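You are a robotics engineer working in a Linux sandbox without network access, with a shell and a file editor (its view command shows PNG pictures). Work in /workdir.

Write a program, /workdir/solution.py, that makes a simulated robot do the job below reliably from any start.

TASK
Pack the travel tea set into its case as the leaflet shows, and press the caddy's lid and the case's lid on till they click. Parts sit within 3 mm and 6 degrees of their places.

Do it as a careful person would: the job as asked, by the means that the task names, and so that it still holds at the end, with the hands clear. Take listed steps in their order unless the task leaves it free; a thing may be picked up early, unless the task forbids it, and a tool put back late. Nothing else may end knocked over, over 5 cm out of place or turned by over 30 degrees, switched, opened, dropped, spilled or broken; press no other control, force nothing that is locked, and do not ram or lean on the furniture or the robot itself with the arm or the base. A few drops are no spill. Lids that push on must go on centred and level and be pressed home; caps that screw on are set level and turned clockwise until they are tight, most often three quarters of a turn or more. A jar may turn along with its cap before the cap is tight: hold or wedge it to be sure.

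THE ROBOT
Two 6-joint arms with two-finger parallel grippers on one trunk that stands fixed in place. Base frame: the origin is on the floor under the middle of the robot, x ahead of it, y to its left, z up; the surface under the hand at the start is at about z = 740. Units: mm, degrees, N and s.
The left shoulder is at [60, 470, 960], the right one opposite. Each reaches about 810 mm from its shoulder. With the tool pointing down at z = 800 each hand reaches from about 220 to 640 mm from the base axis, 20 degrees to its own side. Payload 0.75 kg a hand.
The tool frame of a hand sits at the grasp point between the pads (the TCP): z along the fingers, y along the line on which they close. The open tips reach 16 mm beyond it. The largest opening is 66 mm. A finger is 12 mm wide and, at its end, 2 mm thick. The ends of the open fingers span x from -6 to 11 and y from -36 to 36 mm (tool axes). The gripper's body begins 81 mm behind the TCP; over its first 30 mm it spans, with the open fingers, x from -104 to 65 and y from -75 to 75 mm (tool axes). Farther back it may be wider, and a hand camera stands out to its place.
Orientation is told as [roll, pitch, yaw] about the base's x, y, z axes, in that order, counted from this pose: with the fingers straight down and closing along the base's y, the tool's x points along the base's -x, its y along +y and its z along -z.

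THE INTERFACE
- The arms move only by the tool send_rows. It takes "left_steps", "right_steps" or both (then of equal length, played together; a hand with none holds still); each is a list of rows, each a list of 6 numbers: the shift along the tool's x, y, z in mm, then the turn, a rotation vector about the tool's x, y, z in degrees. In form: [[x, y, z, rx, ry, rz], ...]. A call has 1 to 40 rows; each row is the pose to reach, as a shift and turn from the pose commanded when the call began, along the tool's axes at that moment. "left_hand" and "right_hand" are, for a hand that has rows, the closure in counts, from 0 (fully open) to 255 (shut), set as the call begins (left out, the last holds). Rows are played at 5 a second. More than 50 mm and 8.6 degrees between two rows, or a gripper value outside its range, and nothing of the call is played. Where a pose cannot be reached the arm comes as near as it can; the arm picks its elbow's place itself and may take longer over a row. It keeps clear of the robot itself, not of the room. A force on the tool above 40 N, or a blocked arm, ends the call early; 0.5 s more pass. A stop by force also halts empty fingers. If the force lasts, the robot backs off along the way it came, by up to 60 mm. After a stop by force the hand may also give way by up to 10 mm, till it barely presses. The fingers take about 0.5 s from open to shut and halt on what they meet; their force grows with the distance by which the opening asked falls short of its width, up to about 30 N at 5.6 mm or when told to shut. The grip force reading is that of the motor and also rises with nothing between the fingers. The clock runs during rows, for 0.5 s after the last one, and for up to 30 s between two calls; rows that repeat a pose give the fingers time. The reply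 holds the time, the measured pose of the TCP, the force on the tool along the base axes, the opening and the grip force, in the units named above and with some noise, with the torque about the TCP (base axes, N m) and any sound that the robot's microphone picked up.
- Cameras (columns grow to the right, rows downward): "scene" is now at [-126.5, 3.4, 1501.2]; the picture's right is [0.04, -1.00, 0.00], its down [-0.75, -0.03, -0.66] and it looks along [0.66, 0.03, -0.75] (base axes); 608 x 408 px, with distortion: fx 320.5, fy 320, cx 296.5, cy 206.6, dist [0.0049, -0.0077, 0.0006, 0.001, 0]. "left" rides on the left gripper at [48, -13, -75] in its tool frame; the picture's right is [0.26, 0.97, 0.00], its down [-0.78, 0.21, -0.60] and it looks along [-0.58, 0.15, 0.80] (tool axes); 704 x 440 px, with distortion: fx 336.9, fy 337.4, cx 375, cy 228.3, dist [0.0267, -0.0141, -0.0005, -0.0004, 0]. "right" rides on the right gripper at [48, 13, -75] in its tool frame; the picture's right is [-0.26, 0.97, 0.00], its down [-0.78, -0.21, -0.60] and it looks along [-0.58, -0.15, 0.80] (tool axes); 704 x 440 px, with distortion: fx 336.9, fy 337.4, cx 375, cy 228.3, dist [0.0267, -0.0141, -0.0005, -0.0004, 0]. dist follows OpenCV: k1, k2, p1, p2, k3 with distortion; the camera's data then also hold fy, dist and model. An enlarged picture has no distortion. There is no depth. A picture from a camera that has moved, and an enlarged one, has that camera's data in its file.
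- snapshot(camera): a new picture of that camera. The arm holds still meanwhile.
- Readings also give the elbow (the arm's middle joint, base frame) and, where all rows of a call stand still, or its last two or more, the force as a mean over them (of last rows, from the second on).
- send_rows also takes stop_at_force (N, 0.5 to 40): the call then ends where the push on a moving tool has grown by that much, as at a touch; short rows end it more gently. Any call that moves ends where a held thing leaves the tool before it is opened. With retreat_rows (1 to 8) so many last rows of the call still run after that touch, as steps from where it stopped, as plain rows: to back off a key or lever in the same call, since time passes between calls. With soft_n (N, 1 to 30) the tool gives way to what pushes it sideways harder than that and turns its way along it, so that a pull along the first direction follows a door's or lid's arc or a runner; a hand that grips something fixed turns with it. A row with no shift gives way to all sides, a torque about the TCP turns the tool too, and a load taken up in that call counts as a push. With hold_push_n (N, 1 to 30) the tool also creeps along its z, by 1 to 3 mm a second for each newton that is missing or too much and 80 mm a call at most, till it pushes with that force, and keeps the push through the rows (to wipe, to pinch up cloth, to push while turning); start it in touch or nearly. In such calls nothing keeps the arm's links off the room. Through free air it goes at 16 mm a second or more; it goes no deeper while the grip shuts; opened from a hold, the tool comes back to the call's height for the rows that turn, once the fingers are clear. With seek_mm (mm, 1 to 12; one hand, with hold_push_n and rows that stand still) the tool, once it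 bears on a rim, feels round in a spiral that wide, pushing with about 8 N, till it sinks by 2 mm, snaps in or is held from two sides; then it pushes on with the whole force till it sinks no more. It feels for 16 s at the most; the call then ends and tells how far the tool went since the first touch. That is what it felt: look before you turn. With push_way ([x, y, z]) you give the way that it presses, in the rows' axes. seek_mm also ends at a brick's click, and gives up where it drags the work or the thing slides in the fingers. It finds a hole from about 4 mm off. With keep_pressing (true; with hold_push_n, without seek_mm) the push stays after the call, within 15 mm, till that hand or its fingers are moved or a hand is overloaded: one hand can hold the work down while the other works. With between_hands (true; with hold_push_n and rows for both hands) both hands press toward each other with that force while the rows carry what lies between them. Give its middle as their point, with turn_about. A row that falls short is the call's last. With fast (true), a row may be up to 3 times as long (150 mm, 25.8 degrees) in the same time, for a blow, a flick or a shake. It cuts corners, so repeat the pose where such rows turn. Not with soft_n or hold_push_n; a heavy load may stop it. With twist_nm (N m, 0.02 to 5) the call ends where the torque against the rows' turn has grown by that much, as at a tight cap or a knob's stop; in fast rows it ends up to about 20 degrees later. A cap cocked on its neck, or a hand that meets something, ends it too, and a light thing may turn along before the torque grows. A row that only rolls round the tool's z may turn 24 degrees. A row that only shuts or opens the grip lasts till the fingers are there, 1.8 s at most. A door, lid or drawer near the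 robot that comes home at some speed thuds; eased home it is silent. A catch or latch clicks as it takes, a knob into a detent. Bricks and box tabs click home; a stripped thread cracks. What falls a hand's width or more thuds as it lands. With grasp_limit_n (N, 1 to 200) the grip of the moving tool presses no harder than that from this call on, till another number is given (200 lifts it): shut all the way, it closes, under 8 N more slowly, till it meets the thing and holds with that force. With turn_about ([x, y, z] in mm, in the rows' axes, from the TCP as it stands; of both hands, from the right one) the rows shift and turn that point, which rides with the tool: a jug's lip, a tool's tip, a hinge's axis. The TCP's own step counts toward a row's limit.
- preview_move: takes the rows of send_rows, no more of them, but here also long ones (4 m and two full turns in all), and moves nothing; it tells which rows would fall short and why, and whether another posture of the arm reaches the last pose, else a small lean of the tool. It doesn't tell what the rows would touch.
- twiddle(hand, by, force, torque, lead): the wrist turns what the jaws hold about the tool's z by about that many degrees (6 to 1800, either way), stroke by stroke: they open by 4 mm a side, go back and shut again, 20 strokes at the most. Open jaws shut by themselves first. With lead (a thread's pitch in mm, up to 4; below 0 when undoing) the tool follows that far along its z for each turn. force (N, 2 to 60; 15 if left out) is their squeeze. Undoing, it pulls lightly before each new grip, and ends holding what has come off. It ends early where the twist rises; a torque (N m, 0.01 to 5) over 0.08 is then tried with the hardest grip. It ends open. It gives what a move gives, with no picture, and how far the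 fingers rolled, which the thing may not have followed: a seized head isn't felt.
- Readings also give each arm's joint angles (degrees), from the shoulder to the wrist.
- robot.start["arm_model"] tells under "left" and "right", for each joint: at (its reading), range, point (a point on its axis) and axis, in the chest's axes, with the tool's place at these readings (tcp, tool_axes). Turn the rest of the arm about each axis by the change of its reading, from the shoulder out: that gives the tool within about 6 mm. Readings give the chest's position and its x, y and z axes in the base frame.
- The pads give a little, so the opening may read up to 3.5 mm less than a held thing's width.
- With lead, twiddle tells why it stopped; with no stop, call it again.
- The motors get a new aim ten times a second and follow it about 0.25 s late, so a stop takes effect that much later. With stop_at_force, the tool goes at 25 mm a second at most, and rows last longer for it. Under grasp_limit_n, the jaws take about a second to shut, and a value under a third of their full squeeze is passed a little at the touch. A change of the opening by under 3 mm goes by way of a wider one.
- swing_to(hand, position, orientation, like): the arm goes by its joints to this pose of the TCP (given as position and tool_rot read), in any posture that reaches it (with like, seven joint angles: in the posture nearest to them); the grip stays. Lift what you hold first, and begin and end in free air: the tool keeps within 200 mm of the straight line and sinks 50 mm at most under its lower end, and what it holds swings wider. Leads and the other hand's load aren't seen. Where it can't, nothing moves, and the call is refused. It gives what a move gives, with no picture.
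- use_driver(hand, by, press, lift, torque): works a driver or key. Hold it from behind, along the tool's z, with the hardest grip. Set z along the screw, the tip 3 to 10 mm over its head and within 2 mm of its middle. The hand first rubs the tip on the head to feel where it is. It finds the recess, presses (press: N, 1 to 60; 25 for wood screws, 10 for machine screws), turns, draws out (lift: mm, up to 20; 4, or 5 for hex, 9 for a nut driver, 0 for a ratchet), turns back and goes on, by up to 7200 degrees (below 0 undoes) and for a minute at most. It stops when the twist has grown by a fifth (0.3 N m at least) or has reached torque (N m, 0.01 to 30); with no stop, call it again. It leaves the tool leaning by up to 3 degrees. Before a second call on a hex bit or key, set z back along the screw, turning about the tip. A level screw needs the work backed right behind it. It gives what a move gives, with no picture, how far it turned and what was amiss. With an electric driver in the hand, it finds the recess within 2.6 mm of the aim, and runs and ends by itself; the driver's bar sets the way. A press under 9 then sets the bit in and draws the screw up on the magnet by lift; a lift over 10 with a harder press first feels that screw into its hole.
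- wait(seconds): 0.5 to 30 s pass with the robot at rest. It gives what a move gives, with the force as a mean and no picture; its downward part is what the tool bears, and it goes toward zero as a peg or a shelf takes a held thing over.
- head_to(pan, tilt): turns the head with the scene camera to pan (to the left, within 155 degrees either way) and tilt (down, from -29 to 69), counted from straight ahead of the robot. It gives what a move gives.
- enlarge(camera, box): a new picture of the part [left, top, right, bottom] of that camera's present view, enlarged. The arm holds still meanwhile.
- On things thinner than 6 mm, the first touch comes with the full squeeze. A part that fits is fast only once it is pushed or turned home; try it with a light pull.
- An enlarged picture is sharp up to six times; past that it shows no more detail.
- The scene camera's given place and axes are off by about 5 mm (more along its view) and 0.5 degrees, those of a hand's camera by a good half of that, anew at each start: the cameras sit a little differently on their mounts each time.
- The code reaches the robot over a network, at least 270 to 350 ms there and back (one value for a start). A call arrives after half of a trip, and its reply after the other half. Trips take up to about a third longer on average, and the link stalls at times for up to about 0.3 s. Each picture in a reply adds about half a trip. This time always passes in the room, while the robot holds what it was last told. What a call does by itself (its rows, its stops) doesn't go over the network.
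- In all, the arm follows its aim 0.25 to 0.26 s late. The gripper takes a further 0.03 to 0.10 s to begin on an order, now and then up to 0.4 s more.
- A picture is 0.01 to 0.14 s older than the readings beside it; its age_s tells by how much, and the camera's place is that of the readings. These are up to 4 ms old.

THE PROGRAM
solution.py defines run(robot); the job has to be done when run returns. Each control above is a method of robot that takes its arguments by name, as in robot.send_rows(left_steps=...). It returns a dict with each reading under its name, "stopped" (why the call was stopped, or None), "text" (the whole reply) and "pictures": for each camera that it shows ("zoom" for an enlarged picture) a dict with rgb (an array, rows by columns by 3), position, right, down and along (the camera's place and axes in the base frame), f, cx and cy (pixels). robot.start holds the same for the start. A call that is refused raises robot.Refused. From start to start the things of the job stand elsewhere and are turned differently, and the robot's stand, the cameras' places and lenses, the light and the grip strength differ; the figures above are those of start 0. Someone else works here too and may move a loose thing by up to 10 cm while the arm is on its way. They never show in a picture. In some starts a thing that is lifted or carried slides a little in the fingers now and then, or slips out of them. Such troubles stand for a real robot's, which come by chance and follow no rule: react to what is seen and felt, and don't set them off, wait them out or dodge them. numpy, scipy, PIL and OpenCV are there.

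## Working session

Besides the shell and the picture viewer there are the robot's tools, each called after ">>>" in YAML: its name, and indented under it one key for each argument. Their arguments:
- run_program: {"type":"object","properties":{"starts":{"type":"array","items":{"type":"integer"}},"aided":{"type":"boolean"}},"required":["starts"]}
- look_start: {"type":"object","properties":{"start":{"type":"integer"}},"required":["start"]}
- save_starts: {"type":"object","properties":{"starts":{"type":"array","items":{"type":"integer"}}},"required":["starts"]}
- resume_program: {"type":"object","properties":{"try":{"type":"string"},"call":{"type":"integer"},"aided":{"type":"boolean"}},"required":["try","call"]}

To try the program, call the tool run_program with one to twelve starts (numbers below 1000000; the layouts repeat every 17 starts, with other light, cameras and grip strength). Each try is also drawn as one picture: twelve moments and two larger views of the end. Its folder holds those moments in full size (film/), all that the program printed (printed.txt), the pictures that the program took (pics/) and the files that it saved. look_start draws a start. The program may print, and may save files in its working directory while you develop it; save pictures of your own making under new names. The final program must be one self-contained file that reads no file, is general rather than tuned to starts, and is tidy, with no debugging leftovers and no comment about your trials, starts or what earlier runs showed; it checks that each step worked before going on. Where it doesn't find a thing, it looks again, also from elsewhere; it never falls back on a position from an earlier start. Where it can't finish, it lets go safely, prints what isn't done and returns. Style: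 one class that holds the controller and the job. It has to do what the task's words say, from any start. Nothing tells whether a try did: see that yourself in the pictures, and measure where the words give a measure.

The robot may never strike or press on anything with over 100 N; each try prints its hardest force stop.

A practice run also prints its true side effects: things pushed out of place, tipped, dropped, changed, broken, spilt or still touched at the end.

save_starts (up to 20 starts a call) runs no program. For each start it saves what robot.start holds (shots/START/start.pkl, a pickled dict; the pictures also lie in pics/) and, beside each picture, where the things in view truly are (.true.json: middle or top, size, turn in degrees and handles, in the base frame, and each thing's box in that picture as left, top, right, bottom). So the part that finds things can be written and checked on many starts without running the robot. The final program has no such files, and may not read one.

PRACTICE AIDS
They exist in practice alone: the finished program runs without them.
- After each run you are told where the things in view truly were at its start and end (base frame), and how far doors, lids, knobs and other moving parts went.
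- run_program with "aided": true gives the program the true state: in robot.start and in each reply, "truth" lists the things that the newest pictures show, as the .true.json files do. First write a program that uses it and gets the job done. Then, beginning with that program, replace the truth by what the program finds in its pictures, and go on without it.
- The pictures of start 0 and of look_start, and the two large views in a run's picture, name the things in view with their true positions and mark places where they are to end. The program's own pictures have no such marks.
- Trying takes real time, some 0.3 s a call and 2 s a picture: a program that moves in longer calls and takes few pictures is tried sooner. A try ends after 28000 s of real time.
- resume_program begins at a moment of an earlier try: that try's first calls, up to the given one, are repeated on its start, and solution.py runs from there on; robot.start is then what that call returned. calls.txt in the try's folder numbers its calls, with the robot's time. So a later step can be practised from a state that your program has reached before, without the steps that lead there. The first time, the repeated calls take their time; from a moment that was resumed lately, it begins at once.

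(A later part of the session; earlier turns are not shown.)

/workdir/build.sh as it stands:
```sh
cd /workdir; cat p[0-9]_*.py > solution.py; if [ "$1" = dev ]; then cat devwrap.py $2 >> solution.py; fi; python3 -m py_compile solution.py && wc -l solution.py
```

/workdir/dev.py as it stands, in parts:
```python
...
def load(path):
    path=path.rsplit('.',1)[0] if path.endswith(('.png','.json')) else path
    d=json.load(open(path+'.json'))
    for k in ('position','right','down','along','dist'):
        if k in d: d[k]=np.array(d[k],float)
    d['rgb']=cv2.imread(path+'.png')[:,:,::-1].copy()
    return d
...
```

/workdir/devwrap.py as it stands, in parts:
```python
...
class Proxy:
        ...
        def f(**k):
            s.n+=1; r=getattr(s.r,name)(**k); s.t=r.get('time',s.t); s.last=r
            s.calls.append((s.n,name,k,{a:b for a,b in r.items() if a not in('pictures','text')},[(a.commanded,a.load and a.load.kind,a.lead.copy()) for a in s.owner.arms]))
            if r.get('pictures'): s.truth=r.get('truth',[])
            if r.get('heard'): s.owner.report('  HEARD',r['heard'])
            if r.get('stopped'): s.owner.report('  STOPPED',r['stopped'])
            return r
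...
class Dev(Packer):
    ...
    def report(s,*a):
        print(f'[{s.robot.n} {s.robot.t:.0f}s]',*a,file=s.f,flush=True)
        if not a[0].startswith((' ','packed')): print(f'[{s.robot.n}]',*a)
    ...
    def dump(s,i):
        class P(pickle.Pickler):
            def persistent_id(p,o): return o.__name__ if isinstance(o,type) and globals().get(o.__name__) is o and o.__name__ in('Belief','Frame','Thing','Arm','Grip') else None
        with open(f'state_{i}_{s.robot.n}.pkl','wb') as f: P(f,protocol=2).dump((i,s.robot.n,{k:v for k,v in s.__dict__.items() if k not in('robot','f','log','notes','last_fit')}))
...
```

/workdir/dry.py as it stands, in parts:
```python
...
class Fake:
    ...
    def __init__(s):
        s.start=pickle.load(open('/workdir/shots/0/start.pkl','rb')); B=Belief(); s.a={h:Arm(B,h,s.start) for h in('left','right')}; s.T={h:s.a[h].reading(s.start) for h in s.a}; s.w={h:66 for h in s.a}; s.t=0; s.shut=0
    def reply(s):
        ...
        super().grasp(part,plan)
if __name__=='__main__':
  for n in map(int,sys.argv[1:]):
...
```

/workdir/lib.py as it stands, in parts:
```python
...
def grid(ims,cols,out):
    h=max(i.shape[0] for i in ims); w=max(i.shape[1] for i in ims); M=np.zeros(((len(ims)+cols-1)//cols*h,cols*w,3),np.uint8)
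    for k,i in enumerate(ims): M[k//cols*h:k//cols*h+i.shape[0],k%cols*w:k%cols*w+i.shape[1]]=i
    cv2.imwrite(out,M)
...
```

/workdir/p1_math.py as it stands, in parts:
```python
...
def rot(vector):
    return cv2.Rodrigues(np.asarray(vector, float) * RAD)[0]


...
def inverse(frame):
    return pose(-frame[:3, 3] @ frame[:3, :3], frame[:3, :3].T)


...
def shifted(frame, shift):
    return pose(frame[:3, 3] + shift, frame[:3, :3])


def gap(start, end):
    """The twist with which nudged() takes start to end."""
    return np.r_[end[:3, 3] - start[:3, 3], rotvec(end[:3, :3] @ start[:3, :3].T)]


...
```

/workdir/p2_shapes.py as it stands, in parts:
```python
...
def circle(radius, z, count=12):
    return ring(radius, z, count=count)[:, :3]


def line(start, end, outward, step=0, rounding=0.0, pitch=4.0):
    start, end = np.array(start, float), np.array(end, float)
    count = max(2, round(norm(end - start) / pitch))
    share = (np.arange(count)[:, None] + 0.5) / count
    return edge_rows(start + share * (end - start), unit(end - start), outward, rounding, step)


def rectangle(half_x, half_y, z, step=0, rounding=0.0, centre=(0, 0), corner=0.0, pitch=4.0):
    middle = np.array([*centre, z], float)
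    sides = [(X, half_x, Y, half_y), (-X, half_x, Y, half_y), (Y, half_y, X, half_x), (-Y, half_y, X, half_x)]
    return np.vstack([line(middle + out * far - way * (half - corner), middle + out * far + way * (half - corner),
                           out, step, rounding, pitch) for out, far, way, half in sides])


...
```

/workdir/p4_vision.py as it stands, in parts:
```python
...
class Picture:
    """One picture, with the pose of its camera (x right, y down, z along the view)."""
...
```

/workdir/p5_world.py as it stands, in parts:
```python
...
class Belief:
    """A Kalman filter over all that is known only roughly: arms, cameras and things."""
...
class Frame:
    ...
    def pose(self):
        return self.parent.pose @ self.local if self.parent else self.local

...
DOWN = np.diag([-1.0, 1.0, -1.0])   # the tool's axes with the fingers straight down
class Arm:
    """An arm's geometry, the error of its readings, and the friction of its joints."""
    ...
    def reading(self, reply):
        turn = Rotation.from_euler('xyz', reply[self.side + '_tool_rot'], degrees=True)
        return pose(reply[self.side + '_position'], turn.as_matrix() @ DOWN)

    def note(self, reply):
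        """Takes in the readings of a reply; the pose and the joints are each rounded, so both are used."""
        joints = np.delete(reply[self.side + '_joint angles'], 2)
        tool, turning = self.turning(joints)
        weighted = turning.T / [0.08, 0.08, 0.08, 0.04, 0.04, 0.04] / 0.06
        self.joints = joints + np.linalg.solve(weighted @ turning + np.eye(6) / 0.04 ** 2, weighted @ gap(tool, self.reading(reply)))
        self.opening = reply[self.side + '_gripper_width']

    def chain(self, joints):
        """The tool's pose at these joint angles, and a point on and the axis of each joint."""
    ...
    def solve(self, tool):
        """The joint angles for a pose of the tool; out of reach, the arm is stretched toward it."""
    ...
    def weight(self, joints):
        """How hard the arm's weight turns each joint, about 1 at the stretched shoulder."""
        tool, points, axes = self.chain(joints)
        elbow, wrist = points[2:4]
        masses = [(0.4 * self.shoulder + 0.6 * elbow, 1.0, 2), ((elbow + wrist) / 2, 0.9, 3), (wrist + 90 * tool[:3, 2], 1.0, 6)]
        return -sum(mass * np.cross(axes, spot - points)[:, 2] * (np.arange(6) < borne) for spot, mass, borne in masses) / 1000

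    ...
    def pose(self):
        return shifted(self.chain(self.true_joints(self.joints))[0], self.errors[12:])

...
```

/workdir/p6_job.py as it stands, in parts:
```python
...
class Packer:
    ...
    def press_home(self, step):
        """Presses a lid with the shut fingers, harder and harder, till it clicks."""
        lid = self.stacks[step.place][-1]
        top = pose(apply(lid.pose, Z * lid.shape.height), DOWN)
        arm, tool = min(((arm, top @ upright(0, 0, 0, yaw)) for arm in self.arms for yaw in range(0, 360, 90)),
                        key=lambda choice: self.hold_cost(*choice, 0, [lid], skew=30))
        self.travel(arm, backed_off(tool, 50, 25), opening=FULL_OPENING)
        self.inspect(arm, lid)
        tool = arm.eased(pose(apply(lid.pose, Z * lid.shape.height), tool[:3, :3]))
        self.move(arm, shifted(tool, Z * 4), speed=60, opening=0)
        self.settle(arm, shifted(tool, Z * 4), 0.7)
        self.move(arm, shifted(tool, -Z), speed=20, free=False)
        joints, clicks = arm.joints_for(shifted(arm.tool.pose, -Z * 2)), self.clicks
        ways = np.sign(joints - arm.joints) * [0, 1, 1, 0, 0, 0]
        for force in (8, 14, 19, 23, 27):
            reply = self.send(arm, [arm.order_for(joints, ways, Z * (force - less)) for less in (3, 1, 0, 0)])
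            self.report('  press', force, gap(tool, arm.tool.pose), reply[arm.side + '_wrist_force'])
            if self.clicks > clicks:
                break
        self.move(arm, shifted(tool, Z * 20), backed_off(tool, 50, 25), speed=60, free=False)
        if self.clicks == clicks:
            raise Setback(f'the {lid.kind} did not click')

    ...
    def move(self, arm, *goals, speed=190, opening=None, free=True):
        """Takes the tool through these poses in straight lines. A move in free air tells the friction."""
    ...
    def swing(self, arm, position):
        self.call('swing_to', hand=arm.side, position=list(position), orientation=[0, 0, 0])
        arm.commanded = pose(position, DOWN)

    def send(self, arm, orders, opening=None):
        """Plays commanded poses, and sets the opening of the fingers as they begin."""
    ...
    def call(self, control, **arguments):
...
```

```bash
cd /workdir && cat >> lib.py <<'E'
def picfiles(run):
    C=pickle.load(open(f'/workdir/runs/{run}/calls.pkl','rb')); ns=[c[0] for c in C if c[1] in('snapshot','enlarge')]
    F=sorted(glob.glob(f'/workdir/runs/{run}/pics/*.png'),key=lambda f:int(f.split('/')[-1].split('_')[0])); F=[f for f in F if int(f.split('/')[-1].split('_')[0])>0]
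    return ns,F
def loadpic(f):
    d=json.load(open(f[:-4]+'.json')); d['rgb']=cv2.imread(f)[:,:,::-1].copy(); return Picture(d)
E
python3 - <<'E'
from lib import *
ns,F=picfiles('018_start18'); print(len(ns),len(F)); print([(n,f.split('/')[-1][:-4]) for n,f in list(zip(ns,F))[::12]])
print([f.split('/')[-1][:-4] for f in F[:14]])
E
cat runs/018_start18/pics/473_left.json | head -c 600; sed -n 452,456p runs/018_start18/calls.txt
```

```text
172 172
[(4, '005_scene'), (24, '030_right'), (81, '101_left'), (135, '163_right'), (190, '223_left'), (243, '280_left'), (295, '336_left'), (343, '386_left'), (392, '438_left'), (454, '503_left'), (512, '562_right'), (540, '591_right'), (562, '614_right'), (592, '644_scene'), (620, '672_right')]
['005_scene', '006_zoom', '007_zoom', '008_zoom', '009_zoom', '010_zoom', '011_zoom', '014_left', '017_left', '022_right', '025_right', '028_right', '030_right', '045_right']
{"position": [521.2, 562.3, 887.6], "right": [-0.477, 0.8769, -0.0595], "down": [0.5492, 0.3503, 0.7587], "along": [0.6862, 0.3292, -0.6487], "f": 336.9, "cx": 375.0, "cy": 228.3, "fy": 337.4, "dist": [0.0267, -0.0141, -0.0005, -0.0004, 0], "model": "radial", "age_s": 0.05}452 721.6 s snapshot
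453 726.9 s send_rows
454 727.2 s snapshot
455 729.2 s send_rows
456 729.5 s snapshot
```

```bash
cd /workdir && cat >> lib.py <<'E'
def pic(run,n): return dict(zip(*picfiles(run)))[n]
def sheet(run,ns,cols=2,scale=1,box=None,out='v/a.png'):
    P=dict(zip(*picfiles(run))); ims=[cv2.imread(P[n]) for n in ns]
    if box: ims=[i[box[1]:box[3],box[0]:box[2]] for i in ims]
    grid([cv2.resize(i,None,fx=scale,fy=scale,interpolation=cv2.INTER_CUBIC if scale>1 else cv2.INTER_AREA) for i in ims],cols,out)
E
python3 -c "
from lib import *
sheet('018_start18',[456,468,470,472,483,504],3,0.62)"
```

```text
(no output)
```

View /workdir/v/a.png

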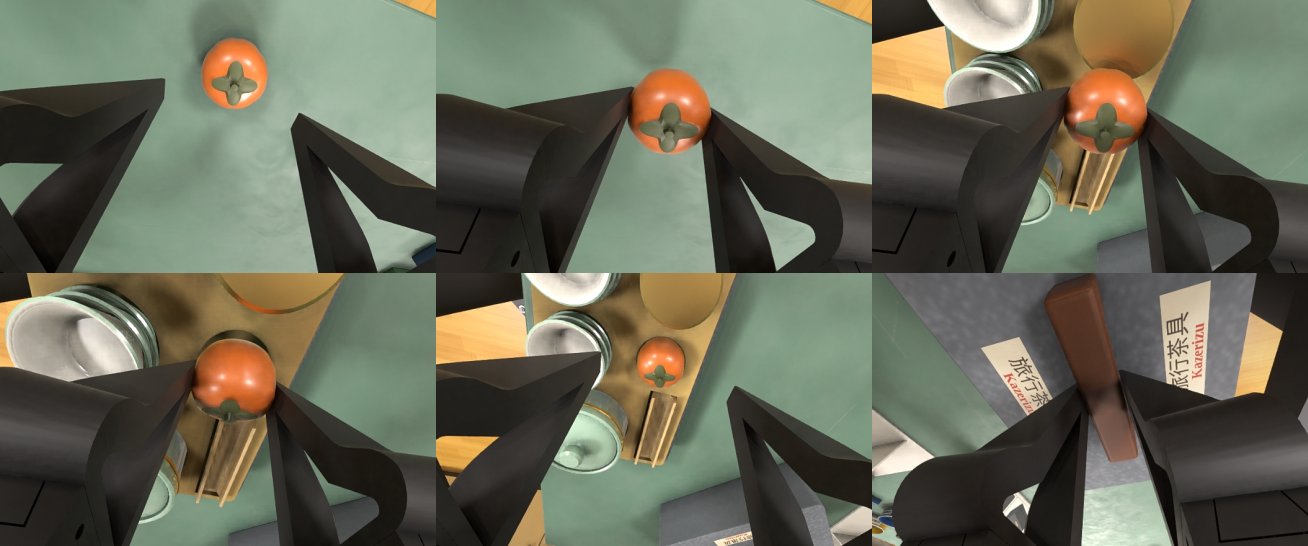

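```bash
cd /workdir && cat > fr.py <<'E'
from lib import *
import matplotlib; matplotlib.use('Agg')
E
python3 -c "import matplotlib" 2>&1 | tail -1
cat > fr.py <<'E'
from lib import *
st=pickle.load(open('shots/0/start.pkl','rb')); B=Belief(); ARMS=[Arm(B,s,st) for s in('left','right')]
def moves(run):
    C=pickle.load(open(f'runs/{run}/calls.pkl','rb')); out=[]; q=[None,None]
    for n,name,k,r,a in C:
        for i,arm in enumerate(ARMS):
            if arm.side+'_position' not in r: continue
            arm.note(r); 
            if arm.side+'_steps' in k and q[i] is not None and not r['stopped']:
                cm=np.array([arm.solve(a[i][0])]+[arm.solve(a[i][0]@pose(s[:3],rot(s[3:]))) for s in k[arm.side+'_steps']])
                out.append(dict(n=n,arm=i,q0=q[i],q=arm.joints.copy(),cmd=cm,load=a[i][1],w=arm.weight(arm.joints),lead=a[i][2],f=r[arm.side+'_wrist_force']))
            q[i]=arm.joints.copy()
    return out
def scatter(xs,ys,cs,xr,yr,title,size=(420,300)):
    im=np.full((size[1],size[0],3),255,np.uint8); f=lambda x,y:(int((x-xr[0])/(xr[1]-xr[0])*size[0]),int((yr[1]-y)/(yr[1]-yr[0])*size[1]))
    for y in np.arange(np.ceil(yr[0]*2)/2,yr[1],.5): cv2.line(im,f(xr[0],y),f(xr[1],y),(225,225,225)); cv2.putText(im,f'{y:.1f}',f(xr[0],y),0,.35,(0,0,0))
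    for x,y,c in zip(xs,ys,cs): cv2.circle(im,f(x,y),2,c,-1)
    cv2.putText(im,f'{title} x:{xr}',(40,14),0,.45,(0,0,0)); cv2.rectangle(im,(0,0),(size[0]-1,size[1]-1),(0,0,0)); return im
if __name__=='__main__':
    M=[m for m in moves('018_start17') if m['arm']==0]; ims=[]
    for j in range(6):
        d=np.array([m['q'][j]-m['q0'][j] for m in M]); e=np.array([m['q'][j]-m['cmd'][-2][j] if False else m['q'][j]-m['cmd'][-3][j] for m in M]); x=np.array([m['w'][j] if j in(1,2) else np.arcsinh(10*v) for m,v in zip(M,d)])
        cs=[(200,200,200) if abs(v)<.05 else ((0,0,255) if v>2 else (0,160,255) if v>0 else (255,0,0) if v<-2 else (255,200,0)) for v in d]
        ims.append(scatter(x,e,cs,(round(x.min(),2),round(x.max(),2)),(-.5,3.6) if j==1 else (-.8,1.5),f'j{j+1}'))
    grid(ims,3,'v/a.png')
E
python3 fr.py
```

```text
ModuleNotFoundError: No module named 'matplotlib'
```

View /workdir/v/a.png

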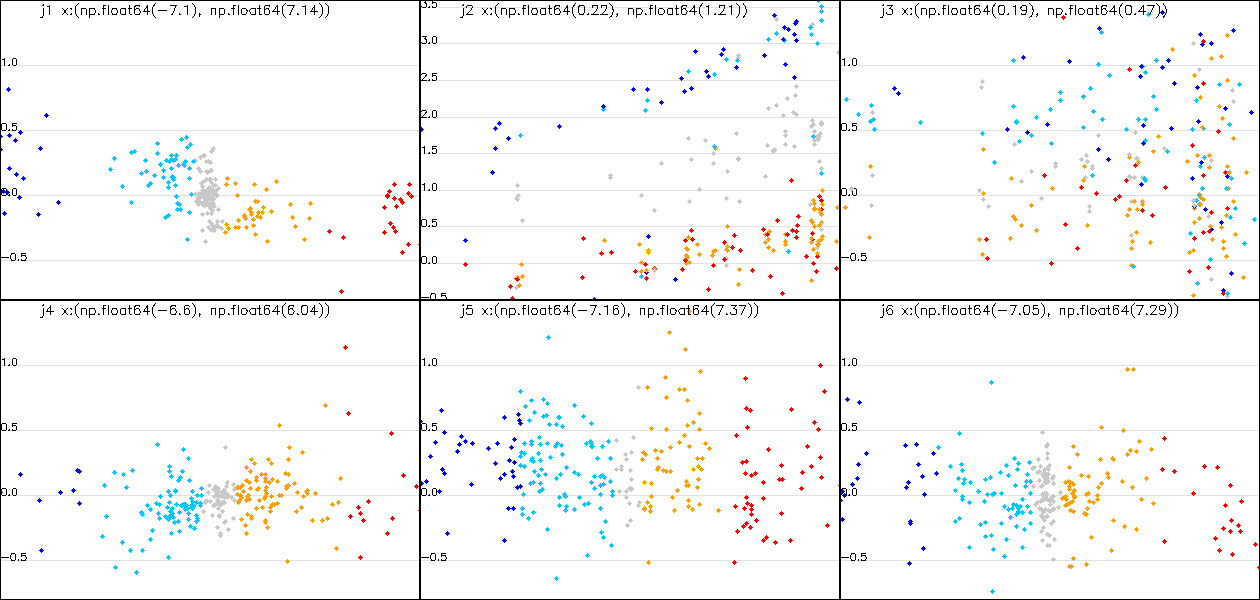

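```bash
cd /workdir && cat > t1.py <<'E'
from fr import *
M=[m for m in moves('018_start17') if m['arm']==0]; ims=[]
for j in range(6):
    d=np.array([m['q'][j]-m['q0'][j] for m in M]); e=np.array([m['q'][j]-m['cmd'][-1][j] for m in M]); x=np.arange(len(M))
    cs=[(200,200,200) if abs(v)<.05 else ((0,0,255) if v>2 else (0,160,255) if v>0 else (255,0,0) if v<-2 else (255,200,0)) for v in d]
    ims.append(scatter(x,e,cs,(0,len(M)),(-.5,3.6) if j==1 else (-.8,1.1),f'j{j+1}',(640,260)))
grid(ims,2,'v/a.png')
for m in M[100:116]:
    print(m['n'],len(m['cmd'])-1,'dq',m['q']-m['q0'],'e-3',m['q']-m['cmd'][-3],'e-1',m['q']-m['cmd'][-1])
E
python3 t1.py
```

```text
293 5 dq [ 0.01  9.69 -9.83 -0.21  0.07  0.09] e-3 [ 0.01 -0.41  1.41 -0.12 -0.1  -0.11] e-1 [ 0.01  0.71  0.85 -0.12 -0.02 -0.11]
295 4 dq [-0.16  1.59 -0.25  0.06 -1.04  0.1 ] e-3 [ 0.14  0.26  1.03 -0.05  0.03  0.02] e-1 [-0.04  1.42  0.45 -0.05 -0.06  0.02]
296 3 dq [ 0.12 -0.54  0.27  0.04 -0.09 -0.1 ] e-3 [-0.25  3.05  0.46 -0.01 -0.32 -0.08] e-1 [-0.09  1.91  0.46 -0.01 -0.27 -0.08]
297 3 dq [ 0.03  0.6  -0.63  0.02  0.86  0.01] e-3 [ 0.    0.39  0.66  0.01  0.36 -0.07] e-1 [ 0.    1.46  0.08  0.01  0.47 -0.07]
298 3 dq [-0.04  0.56  0.8  -0.01 -1.31 -0.02] e-3 [-0.04  0.31 -0.36 -0.    0.28 -0.1 ] e-1 [-0.04  1.34  0.15 -0.    0.26 -0.1 ]
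299 3 dq [-0.02  0.01 -0.34  0.06 -0.06  0.22] e-3 [-0.06  1.8   0.76  0.06  0.28 -0.32] e-1 [-0.06  1.8   0.29  0.06  0.24 -0.01]
300 2 dq [-0.01 -0.05  0.05 -0.   -0.02 -0.  ] e-3 [-0.07  1.75  0.34  0.06  0.22 -0.01] e-1 [-0.07  1.75  0.34  0.06  0.22 -0.01]
301 5 dq [ 0.   -2.25 -1.15  0.01  3.09 -0.01] e-3 [-0.02  3.23  0.34 -0.05  0.26  0.08] e-1 [-0.02  2.2  -0.11 -0.05  0.31  0.08]
303 13 dq [26.35 -1.02 -8.52  0.4  10.63 -5.62] e-3 [0.09 0.17 0.13 0.07 0.23 0.1 ] e-1 [0.09 1.21 0.58 0.07 0.18 0.1 ]
305 5 dq [  0.     9.56 -13.41   0.22   3.11  -0.07] e-3 [ 0.25 -0.    1.23 -0.12 -0.01 -0.09] e-1 [ 0.1   1.07  0.82 -0.12  0.04 -0.09]
307 3 dq [-0.02  0.15  0.78  0.2  -0.95  0.11] e-3 [ 0.31  0.2  -0.17 -0.24  0.2   0.04] e-1 [ 0.15  1.29  0.26 -0.07  0.14  0.04]
308 3 dq [-0.09  0.05 -1.02  0.01  0.3   0.07] e-3 [0.26 1.8  0.06 0.02 0.41 0.1 ] e-1 [ 0.09  1.8  -0.35  0.02  0.41  0.1 ]
309 3 dq [-0.01 -0.06  1.11 -0.12 -0.3  -0.  ] e-3 [ 0.    1.74  0.01 -0.1   0.18  0.1 ] e-1 [ 0.    1.74  0.31 -0.1   0.13  0.1 ]
310 3 dq [-0.    0.58 -0.86  0.1   0.37  0.  ] e-3 [-0.    0.74  0.   -0.    0.46  0.1 ] e-1 [-0.    1.84 -0.25 -0.    0.46  0.1 ]
311 3 dq [ 0.02 -0.17 -0.18  0.07  0.3   0.01] e-3 [ 0.01  3.72 -0.9   0.06  0.81  0.11] e-1 [ 0.01  2.7  -0.75  0.06  0.77  0.11]
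312 3 dq [ 0.01 -0.09  0.09 -0.15 -0.52  0.  ] e-3 [ 0.02  3.8  -1.11  0.14  0.6   0.11] e-1 [ 0.02  2.72 -0.85 -0.01  0.45  0.11]
```

View /workdir/v/a.png

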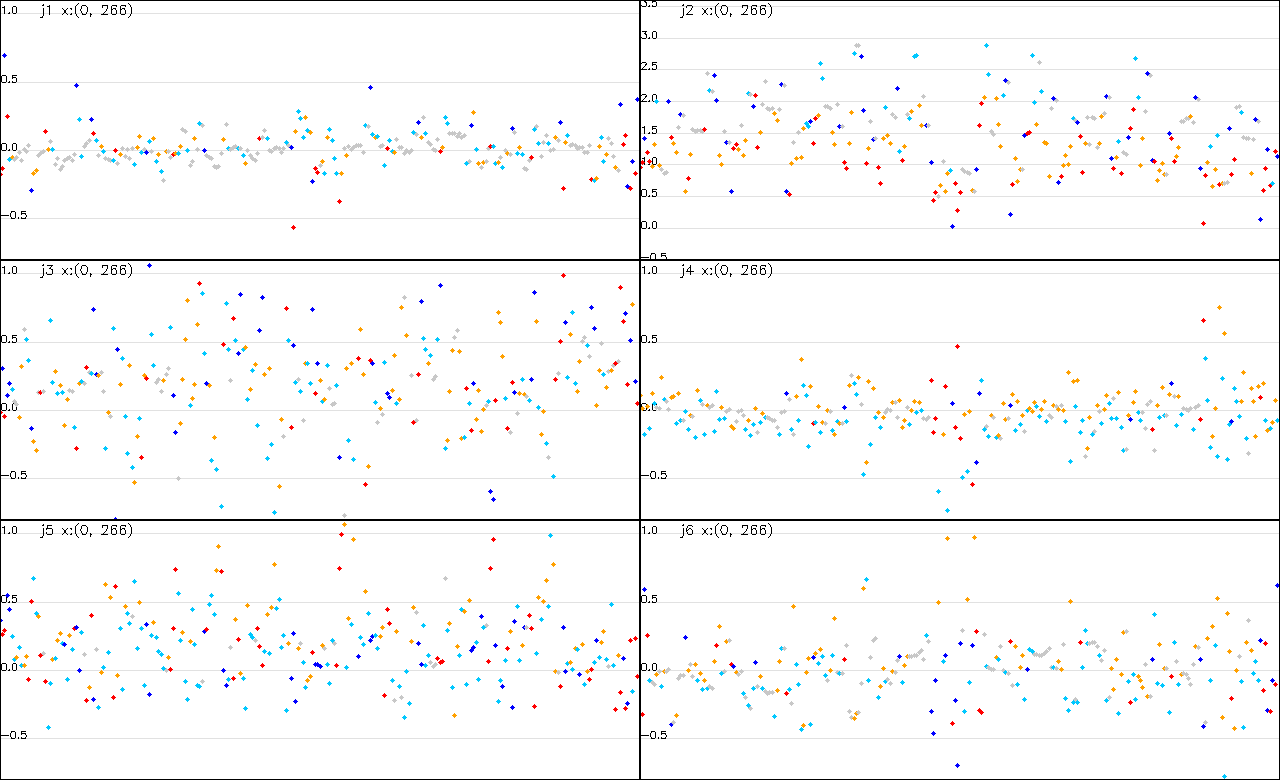

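```bash
cd /workdir && cat > t1.py <<'E'
from fr import *
M=[m for m in moves('018_start17') if m['arm']==0]
C={c[0]:c for c in pickle.load(open('runs/018_start17/calls.pkl','rb'))}
for m in M[108:124]:
    print(m['n'],'cmd',m['cmd'][-3,[1,2,4]],m['cmd'][-1,[1,2,4]],'q',m['q'][[1,2,4]],'F',m['f'],C[m['n']][3]['left_ft_torque'],{k:v for k,v in C[m['n']][3].items() if not k.startswith(('left','right','chest','head','time','truth')) and v})
E
python3 t1.py; python3 -c "
import pickle;s=pickle.load(open('shots/0/start.pkl','rb'));print([ (j['range']) for j in s['arm_model']['left']['joints']] if 'joints' in s['arm_model']['left'] else s['arm_model']['left'])"
```

```text
303 cmd [48.61 51.   82.01] [47.57 50.55 82.06] q [48.78 51.13 82.23] F [-7.8, 9.5, -2.5] [0.02, -0.01, -0.03] {}
305 cmd [58.34 36.48 85.35] [57.26 36.89 85.3 ] q [58.33 37.72 85.34] F [-4.0, 5.4, -1.5] [-0.11, -0.03, 0.01] {}
307 cmd [58.29 38.67 84.19] [57.19 38.23 84.25] q [58.49 38.5  84.39] F [-10.0, 12.1, -1.2] [-0.15, -0.16, 0.05] {}
308 cmd [56.74 37.42 84.28] [56.74 37.82 84.28] q [58.53 37.47 84.69] F [7.0, -10.6, 0.7] [0.19, 0.11, 0.0] {}
309 cmd [56.74 38.58 84.21] [56.74 38.28 84.26] q [58.47 38.58 84.39] F [-5.7, 7.3, -2.8] [-0.19, -0.09, 0.0] {}
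310 cmd [58.31 37.72 84.3 ] [57.21 37.97 84.3 ] q [59.05 37.72 84.76] F [-7.8, 11.8, -2.2] [-0.15, -0.17, 0.0] {}
311 cmd [55.16 38.44 84.24] [56.17 38.29 84.28] q [58.88 37.54 85.05] F [-5.1, 8.3, -3.4] [-0.19, -0.1, -0.02] {}
312 cmd [54.99 38.74 83.94] [56.06 38.49 84.08] q [58.79 37.63 84.54] F [3.7, -5.8, -1.9] [0.03, 0.02, 0.0] {}
313 cmd [58.69 40.11 82.19] [57.57 39.75 82.35] q [59.5  39.19 82.87] F [-3.3, 2.9, -0.9] [-0.11, -0.17, 0.03] {}
314 cmd [59.44 40.94 80.6 ] [58.32 40.58 80.77] q [59.94 40.52 80.93] F [-0.9, 0.1, 0.0] [0.08, 0.04, -0.03] {}
315 cmd [58.32 40.58 80.77] [57.86 40.74 80.62] q [59.94 40.54 80.88] F [7.9, -10.6, 0.0] [0.15, 0.1, -0.01] {}
316 cmd [45.17 53.08 79.75] [46.26 52.72 79.91] q [47.89 53.47 79.62] F [9.1, -12.1, 0.2] [0.19, 0.1, -0.01] {}
317 cmd [46.26 52.72 79.91] [46.26 52.72 79.91] q [47.88 53.23 80.11] F [-5.5, 6.7, -2.6] [-0.14, -0.12, -0.02] {}
319 cmd [ -8.67 150.27  29.13] [ -9.39 149.91  29.29] q [ -8.36 149.79  29.24] F [-1.8, -1.7, -0.8] [0.11, -0.19, 0.02] {}
321 cmd [  4.66 146.29  18.53] [  3.91 146.64  18.66] q [  4.34 147.11  18.93] F [-3.8, 0.6, -0.2] [-0.01, 0.0, 0.03] {}
323 cmd [  6.81 146.46  16.53] [  6.03 146.84  16.66] q [  6.6  147.05  16.44] F [-1.6, 1.9, 1.7] [0.04, -0.05, 0.04] {}
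{'at': [52.23, 18.89, 0.0, 76.92, -0.01, 85.06, 52.17], 'range': [[-175.0, 175.0], [-104.0, 70.0], [0.0, 0.0], [2.0, 178.0], [-175.0, 175.0], [-105.0, 126.0], [-175.0, 175.0]], 'point': [[60.0, 470.0, -48.0], [60.0, 470.0, 0.0], [60.0, 470.0, 0.0], [154.0, 348.7, 264.6], [275.9, 191.4, 244.3], [336.8, 112.7, 234.1], [335.8, 114.0, 129.4]], 'axis': [[0.0, 0.0, -1.0], [0.7905, 0.6124, 0.0], [0.0, 0.0, 0.0], [0.7905, 0.6124, 0.0], [-0.6093, 0.7864, 0.1014], [0.7905, 0.6124, 0.0001], [0.0093, -0.0122, 0.9999]], 'slides': [False, False, False, False, False, False, False], 'tcp': [335.0, 115.2, 34.4], 'tool_axes': [[-1.0, 0.0003, 0.0085], [0.0004, 0.9999, 0.0122], [-0.0085, 0.0122, -0.9999]]}
```

```bash
cd /workdir && sed -i "s/f=r\[arm.side+'_wrist_force'\]))/f=r[arm.side+'_wrist_force'],tau=arm.turning(arm.joints)[1].T@np.r_[np.array(r[arm.side+'_wrist_force'])\/1000\/RAD,r[arm.side+'_ft_torque']],run=run))/" fr.py && cat > t1.py <<'E'
from fr import *
M=[m for s in (17,18,25,20) for m in moves(f'018_start{s}')]; pickle.dump(M,open('moves.pkl','wb'))
ims=[]
S=[m for m in M if m['run']=='018_start17' and m['arm']==0]
for j in range(6):
    x=np.array([m['tau'][j] for m in S]); e=np.array([m['q'][j]-m['cmd'][-1][j] for m in S])
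    if j==1: e=e-1.3*np.array([m['w'][1] for m in S])
    cs=[(0,0,255) if m['q'][2]<50 else (0,160,0) if m['q'][2]<80 else (255,0,0) for m in S]
    ims.append(scatter(x,e,cs,(round(float(x.min()),2),round(float(x.max()),2)),(-1.5,2) if j==1 else (-.8,1.1),f'j{j+1}'))
grid(ims,3,'v/a.png')
E
python3 t1.py
```

```text
(no output)
```

View /workdir/v/a.png

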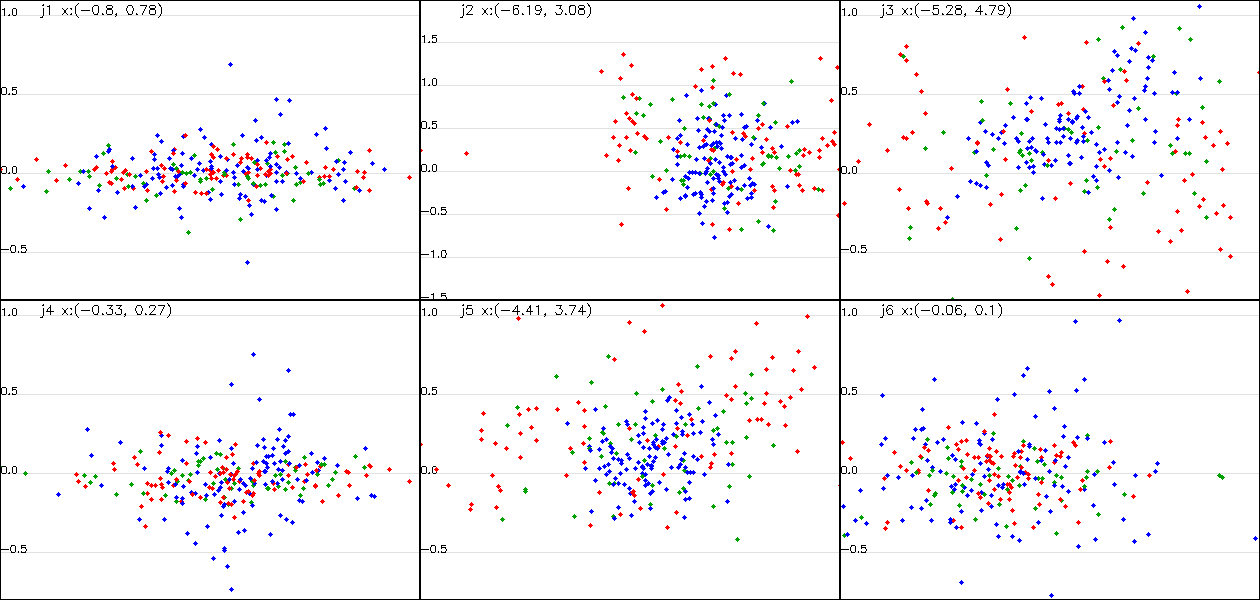

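```bash
cd /workdir && cat > t1.py <<'E'
from fr import *
M=pickle.load(open('moves.pkl','rb')); D=[];D2=[]
for s in (17,18):
    run=f'018_start{s}'; P=dict(zip(*picfiles(run))); C={c[0]:c for c in pickle.load(open(f'runs/{run}/calls.pkl','rb'))}
    for m in M:
        if m['run']==run and m['n']+1 in P and 'scene' not in P[m['n']+1]:
            arm=ARMS[m['arm']]
            if arm.side not in P[m['n']+1]: continue
            d=json.load(open(P[m['n']+1][:-4]+'.json')); d['rgb']=np.zeros((8,8,3),np.uint8)
            q=arm.solve(Picture(d).camera@inverse(arm.told_mount)); D.append(q-m['q'])
            if s==17 and 290<m['n']<330: print(m['n'],m['q'],q-m['q'])
D=np.array(D); print(len(D),D.std(0),np.abs(D).max(0))
S=[m for m in M if np.abs(m['cmd']-m['cmd'][0]).max()<1e-6]; D=np.array([m['q']-m['q0'] for m in S]); print('still rows',len(S),D.std(0),np.abs(D).max(0))
for m in S[:24]: print(m['n'],m['load'],m['q'][[1,2,4]],'dq',m['q']-m['q0'],'e',m['q']-m['cmd'][-1])
E
python3 t1.py
```

```text
291 [27.43 40.18 70.73  1.42 70.11  1.92] [ 0.04 -0.36  0.62  0.09 -0.29  0.11]
293 [27.44 49.87 60.9   1.22 70.17  2.01] [ 0.02 -0.38  0.71  0.08 -0.38  0.1 ]
301 [27.36 49.8  59.65  1.4  71.61  2.21] [ 0.01 -0.45  0.81  0.08 -0.42  0.05]
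303 [53.71 48.78 51.13  1.8  82.23 -3.41] [ 0.06 -0.47  0.79  0.16 -0.47  0.1 ]
305 [53.72 58.33 37.72  2.02 85.34 -3.48] [ 0.03 -0.68  1.3   0.11 -0.66  0.12]
317 [53.31 47.88 53.23  2.23 80.11 -3.39] [ 0.08 -0.52  0.92  0.13 -0.46  0.14]
319 [  6.92  -8.36 149.79  21.04  29.24 -52.58] [-0.16 -0.26  0.31  0.27  0.03 -0.32]
321 [ 11.26   4.34 147.11  29.04  18.93 -57.78] [-0.09 -0.09  0.3   0.49 -0.08 -0.54]
268 [0.08 0.18 0.34 0.11 0.18 0.14] [0.25 0.82 1.58 0.57 0.83 0.54]
still rows 172 [0.03 0.02 0.15 0.17 0.17 0.18] [0.17 0.11 0.83 0.92 0.8  1.19]
29 None [42.31 80.67 56.66] dq [-0.01  0.02 -0.07  0.03 -0.28 -0.07] e [ 0.01  1.14  0.17 -0.01 -0.03  0.1 ]
38 None [ 21.15 107.12  51.5 ] dq [ 0.09 -0.03  0.02  0.23  0.04 -0.58] e [ 0.12  1.49 -0.04  0.14  0.22 -0.23]
52 None [39.32 86.18 55.72] dq [-0.01  0.02 -0.07 -0.01  0.06 -0.  ] e [-0.01  0.88  0.52  0.07  0.1  -0.01]
61 None [37.4  78.16 64.85] dq [ 0.01 -0.02  0.    0.01  0.01  0.  ] e [-0.01  1.78  0.14 -0.07  0.13 -0.03]
76 None [50.87 66.76 63.54] dq [-0.02 -0.01 -0.01  0.01 -0.1  -0.01] e [-0.07  2.15  0.14  0.04  0.16 -0.13]
85 None [ 23.66 102.3   54.81] dq [ 0.02  0.01 -0.03  0.01  0.09  0.01] e [ 0.08  1.36  0.28  0.01 -0.12  0.22]
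99 None [63.97 36.24 76.85] dq [-0.02 -0.02  0.02 -0.03 -0.07 -0.  ] e [-0.08  1.46 -0.03 -0.14  0.3  -0.06]
104 None [32.64 84.88 58.03] dq [-0.   -0.   -0.04 -0.02  0.06  0.06] e [ 0.14  1.77  0.2  -0.16 -0.12  0.02]
118 None [ 21.67 115.    33.43] dq [-0.03 -0.02  0.01 -0.01  0.01 -0.11] e [-0.05  1.18  0.21  0.2   0.06 -0.27]
133 None [49.93 47.94 73.84] dq [-0.01 -0.03  0.    0.02  0.   -0.  ] e [-0.01  2.13 -0.01 -0.    0.3  -0.03]
142 None [ 13.98 130.25  26.12] dq [-0.17 -0.02 -0.02  0.92  0.08 -1.  ] e [-0.03  1.17  0.14  0.35  0.15 -0.42]
159 None [49.06 48.82 73.82] dq [-0.   -0.05  0.03  0.18 -0.02  0.08] e [-0.24  2.15  0.99  0.   -0.52 -0.19]
171 None [ 18.62 126.44  25.11] dq [-0.01  0.02 -0.05 -0.02  0.   -0.1 ] e [-0.05  0.78  0.06  0.08  0.37 -0.22]
188 None [49.09 47.75 74.13] dq [-0.    0.02 -0.07 -0.08  0.23  0.21] e [ 0.02  1.92  1.06 -0.02 -0.31 -0.11]
199 None [ 25.63 115.74  23.7 ] dq [ 0.02 -0.01  0.11  0.11 -0.19  0.01] e [ 0.04  1.67  0.28 -0.25 -0.14  0.5 ]
210 None [44.58 52.93 66.62] dq [ 0.01 -0.02 -0.41  0.01  0.48  0.04] e [-0.08  1.9   0.17 -0.11  0.41 -0.14]
223 None [47.92 69.22 64.54] dq [-0.   -0.01 -0.03 -0.11  0.4  -0.02] e [-0.07  2.12 -0.04 -0.18  0.54 -0.27]
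240 None [49.03 54.02 78.13] dq [ 0.03 -0.02  0.6   0.01 -0.42  0.  ] e [ 0.01  2.25  0.26 -0.01 -0.11  0.16]
253 None [35.68 94.4  35.94] dq [-0.   -0.05  0.04 -0.37  0.1   0.1 ] e [-0.01  1.6   0.3  -0.27  0.09  0.09]
270 None [48.37 55.13 63.94] dq [-0.01 -0.01 -0.07 -0.    0.04  0.  ] e [ 0.19  1.6   0.85 -0.1  -0.08 -0.02]
280 None [65.63 37.09 53.41] dq [ 0.01 -0.   -0.64  0.12  0.18  0.01] e [-0.11  2.88 -1.06  0.24  0.9  -0.31]
289 None [ 27.56 100.07  28.43] dq [ 0.01  0.01 -0.17 -0.22  0.43  0.01] e [ 0.03  1.41  0.51 -0.05  0.38  0.23]
300 None [52.05 60.8  68.52] dq [-0.01 -0.05  0.05 -0.   -0.02 -0.  ] e [-0.07  1.75  0.34  0.06  0.22 -0.01]
317 None [47.88 53.23 80.11] dq [-0.02 -0.01 -0.23  0.01  0.49 -0.04] e [ 0.04  1.62  0.51 -0.05  0.2   0.21]
```

```bash
cd /workdir && cat > t1.py <<'E'
from fr import *
M=pickle.load(open('moves.pkl','rb'))
run='018_start17'; P=dict(zip(*picfiles(run)))
for a in (0,1):
    arm=ARMS[a]; T=[]
    for m in M:
        if m['run']==run and m['arm']==a and m['n']+1 in P and arm.side in P[m['n']+1]:
            d=json.load(open(P[m['n']+1][:-4]+'.json')); d['rgb']=np.zeros((8,8,3),np.uint8)
            T.append(inverse(arm.chain(m['q'])[0])@Picture(d).camera)
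    D=np.array([gap(T[0],t) for t in T]); print('after reply',len(D),D.std(0),np.abs(D-np.median(D,0)).max(0))
# residual in Cartesian space where all joints moved clearly
for s in (17,18,25,20):
  for a in (0,1):
    S=[m for m in M if m['run']==f'018_start{s}' and m['arm']==a and len(m['cmd'])>4]
    row=[]
    for j in range(6):
        G=[m for m in S if abs(m['q'][j]-m['q0'][j])>1 and abs(m['cmd'][-3,j]-m['cmd'][-4,j])>0.15 and np.sign(m['cmd'][-3,j]-m['cmd'][-4,j])==np.sign(m['q'][j]-m['q0'][j])]
        d=np.array([np.sign(m['q'][j]-m['q0'][j]) for m in G]); w=np.array([m['w'][j] for m in G]); e=np.array([m['q'][j]-m['cmd'][-3,j] for m in G])
        A=np.c_[np.ones(len(G)),d,w,d*w] if j==1 else np.c_[np.ones(len(G)),d]; c=np.linalg.lstsq(A,e,rcond=None)[0]; row.append(f"{c} sd{(e-A@c).std():.2f}")
    print(s,a,*row)
E
python3 t1.py; python3 - <<'E'
import pickle
C=pickle.load(open('/workdir/runs/018_start17/calls.pkl','rb'))
print(C[316][2],C[316][3].keys())
E
grep -m3 -A12 "text" /dev/null; ls runs/018_start17/; head -c 600 runs/018_start17/printed.txt
```

```text
after reply 79 [0.19 0.4  0.22 0.06 0.04 0.04] [0.59 0.81 0.62 0.26 0.15 0.19]
after reply 57 [0.27 0.42 0.38 0.05 0.05 0.06] [0.63 1.05 1.82 0.16 0.17 0.39]
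17 0 [ 0.02 -0.25] sd0.24 [ 0.13 -0.77  1.46 -0.54] sd0.28 [ 0.27 -0.42] sd0.45 [-0.02  0.04] sd0.27 [ 0.16 -0.14] sd0.27 [-0.05 -0.12] sd0.32
17 1 [-0.01 -0.15] sd0.16 [ 0.02 -0.68  1.54 -0.7 ] sd0.39 [ 0.37 -0.41] sd0.57 [-0.   -0.15] sd0.20 [ 0.08 -0.29] sd0.34 [-0.06 -0.18] sd0.23
18 0 [-0.02 -0.15] sd0.10 [ 0.47 -0.72  1.11 -0.66] sd0.23 [ 0.32 -0.29] sd0.35 [-0.11  0.  ] sd0.05 [ 0.06 -0.25] sd0.22 [-0.09 -0.14] sd0.17
18 1 [ 0.12 -0.2 ] sd0.14 [ 0.1  -0.64  1.56 -0.72] sd0.26 [ 0.31 -0.33] sd0.34 [ 0.   -0.11] sd0.04 [ 0.04 -0.17] sd0.20 [ 0.07 -0.18] sd0.22
25 0 [ 0.03 -0.18] sd0.09 [ 0.16 -0.6   1.38 -0.69] sd0.19 [ 0.35 -0.27] sd0.33 [ 0.21 -0.04] sd0.24 [ 0.13 -0.19] sd0.22 [-0.06 -0.16] sd0.21
25 1 [ 0.06 -0.22] sd0.14 [ 0.2  -0.57  1.4  -0.74] sd0.28 [ 0.36 -0.32] sd0.45 [-0.03 -0.15] sd0.15 [ 0.04 -0.27] sd0.28 [ 0.01 -0.17] sd0.18
20 0 [ 0.03 -0.2 ] sd0.20 [-0.06 -1.01  1.65 -0.35] sd0.29 [ 0.26 -0.33] sd0.48 [ 0.   -0.14] sd0.13 [ 0.16 -0.29] sd0.26 [ 0.01 -0.22] sd0.23
20 1 [ 0.04 -0.19] sd0.25 [ 0.16 -0.34  1.48 -1.  ] sd0.35 [ 0.28 -0.45] sd0.58 [-0.15 -0.22] sd0.14 [ 0.15 -0.25] sd0.31 [ 0.03 -0.28] sd0.24
{'left_steps': [[0.0, 0.0, 0.0, 0.0, 0.0, 0.0], [0.0, 0.0, 0.0, 0.0, 0.0, 0.0]], 'left_hand': 0} dict_keys(['stopped', 'time', 'left_position', 'left_tool_rot', 'left_wrist_force', 'left_mean force', 'left_ft_torque', 'left_gripper_width', 'left_gripper_force', 'left_joint angles', 'left_elbow', 'right_position', 'right_tool_rot', 'right_wrist_force', 'right_mean force', 'right_ft_torque', 'right_gripper_width', 'right_gripper_force', 'right_joint angles', 'right_elbow', "left joints allow a turn about the tool's z of", 'chest position', 'chest axes', 'head pan, tilt', 'truth'])
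calls.pkl
calls.txt
film
film.png
log.pkl
log.txt
pics
printed.txt
solution.py
state_0_20.pkl
state_10_421.pkl
state_11_444.pkl
state_12_480.pkl
state_13_506.pkl
state_14_538.pkl
state_1_134.pkl
state_2_160.pkl
state_3_189.pkl
state_4_211.pkl
state_5_241.pkl
state_6_271.pkl
state_7_318.pkl
state_8_367.pkl
state_9_393.pkl
[329] setback: the fingers did not get down round the cup
[558] setback: the case is not where it was
[612] setback: the case is not where it was
[615] setback: the case lid slipped out of the fingers
[616] setback: stopped in row 1 (right hand): the held thing left the tool; the commanded pose is now the measured one
[643] setback: the case lid slipped out of the fingers
[643] giving up (the case lid slipped out of the fingers); not done: case lid
```

```bash
cd /workdir && cat > e1.py <<'E'
def run(robot):
    np.set_printoptions(precision=2)
    d=Dev(robot); arm=d.arms[0]; d.swing(d.arms[1],d.PARKING*[1,-1,1])
    d.move(arm,pose((400,30,880),DOWN)); q0=arm.joints.copy(); c0=arm.solve(arm.commanded)
    def show(tag): d.report('  '+tag,'q',arm.joints-q0,'cmd',arm.solve(arm.commanded)-c0,'xyz',gap(arm.chain(q0)[0],arm.chain(arm.joints)[0])[:3])
    d.report('  ',q0,c0)
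    for i in range(6): d.send(arm,[arm.commanded]*2); show('still')
    for i in range(4): d.call('wait',seconds=0.5); show('wait')
    for i in range(2): d.send(arm,[arm.commanded]*10); show('still10')
    for dj in (-.8,.8,-.8,.8):
        d.send(arm,[arm.chain(arm.solve(arm.commanded)+[0,dj,0,0,0,0])[0]]); show('j2step')
        d.send(arm,[arm.commanded]); show('still')
    for dz in [-3]*9:
        d.send(arm,[shifted(arm.commanded,Z*dz)]); show('z')
    pickle.dump(d.robot.calls,open('calls.pkl','wb'))
E
bash build.sh dev e1.py
```

```text
1502 solution.py
```

>>> run_program:
  starts: [17]
  aided: true

```text
start 17: the program ran to its end; ended at 40 s after 31 calls; force stops 0; side effects: none; picture: runs/019_start17/film.png
truly, at the start (base frame, mm): fitted travel case middle [525.0, -20.0, 759.0], turned -90.0 degrees; glass pitcher middle [370.0, -205.0, 767.0], turned -94.0 degrees; travel teapot middle [378.0, -345.0, 763.0], turned -100.0 degrees; china strainer middle [418.0, -506.0, 755.0], turned -179.0 degrees; travel teapot lid middle [352.0, -73.0, 754.0], turned -162.0 degrees; travel cup middle [652.0, 153.0, 755.0], turned 75.0 degrees; travel cup middle [426.0, 393.0, 755.0], turned -159.0 degrees; travel cup middle [524.0, 281.0, 755.0], turned -41.0 degrees; travel cup middle [372.0, 109.0, 755.0], turned -96.0 degrees; travel cup middle [316.0, 384.0, 755.0], turned -176.0 degrees; travel cup middle [522.0, 387.0, 755.0], turned 65.0 degrees; pocket caddy middle [323.0, 227.0, 769.0], turned -166.0 degrees; clay persimmon middle [375.0, 42.0, 755.0], turned 166.0 degrees; bamboo leaf scoop middle [296.0, -252.0, 748.0], turned -100.0 degrees; pocket caddy lid middle [441.0, 250.0, 748.0], turned -180.0 degrees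; travel case lid middle [582.0, -300.0, 786.0], turned 158.0 degrees
truly, at the end (base frame, mm): fitted travel case middle [525.0, -20.0, 759.0], turned -90.0 degrees; glass pitcher middle [370.0, -205.0, 767.0], turned -94.0 degrees; travel teapot middle [378.0, -345.0, 763.0], turned -100.0 degrees; china strainer middle [418.0, -506.0, 755.0], turned -179.0 degrees; travel teapot lid middle [352.0, -73.0, 754.0], turned -162.0 degrees; travel cup middle [652.0, 153.0, 755.0], turned 75.0 degrees; travel cup middle [426.0, 393.0, 755.0], turned -159.0 degrees; travel cup middle [524.0, 281.0, 755.0], turned -41.0 degrees; travel cup middle [372.0, 109.0, 755.0], turned -96.0 degrees; travel cup middle [316.0, 384.0, 755.0], turned -176.0 degrees; travel cup middle [522.0, 387.0, 755.0], turned 65.0 degrees; pocket caddy middle [323.0, 227.0, 769.0], turned -166.0 degrees; clay persimmon middle [375.0, 42.0, 755.0], turned 166.0 degrees; bamboo leaf scoop middle [296.0, -252.0, 748.0], turned -100.0 degrees; pocket caddy lid middle [441.0, 250.0, 748.0], turned -180.0 degrees; travel case lid middle [582.0, -300.0, 786.0], turned 158.0 degrees
```

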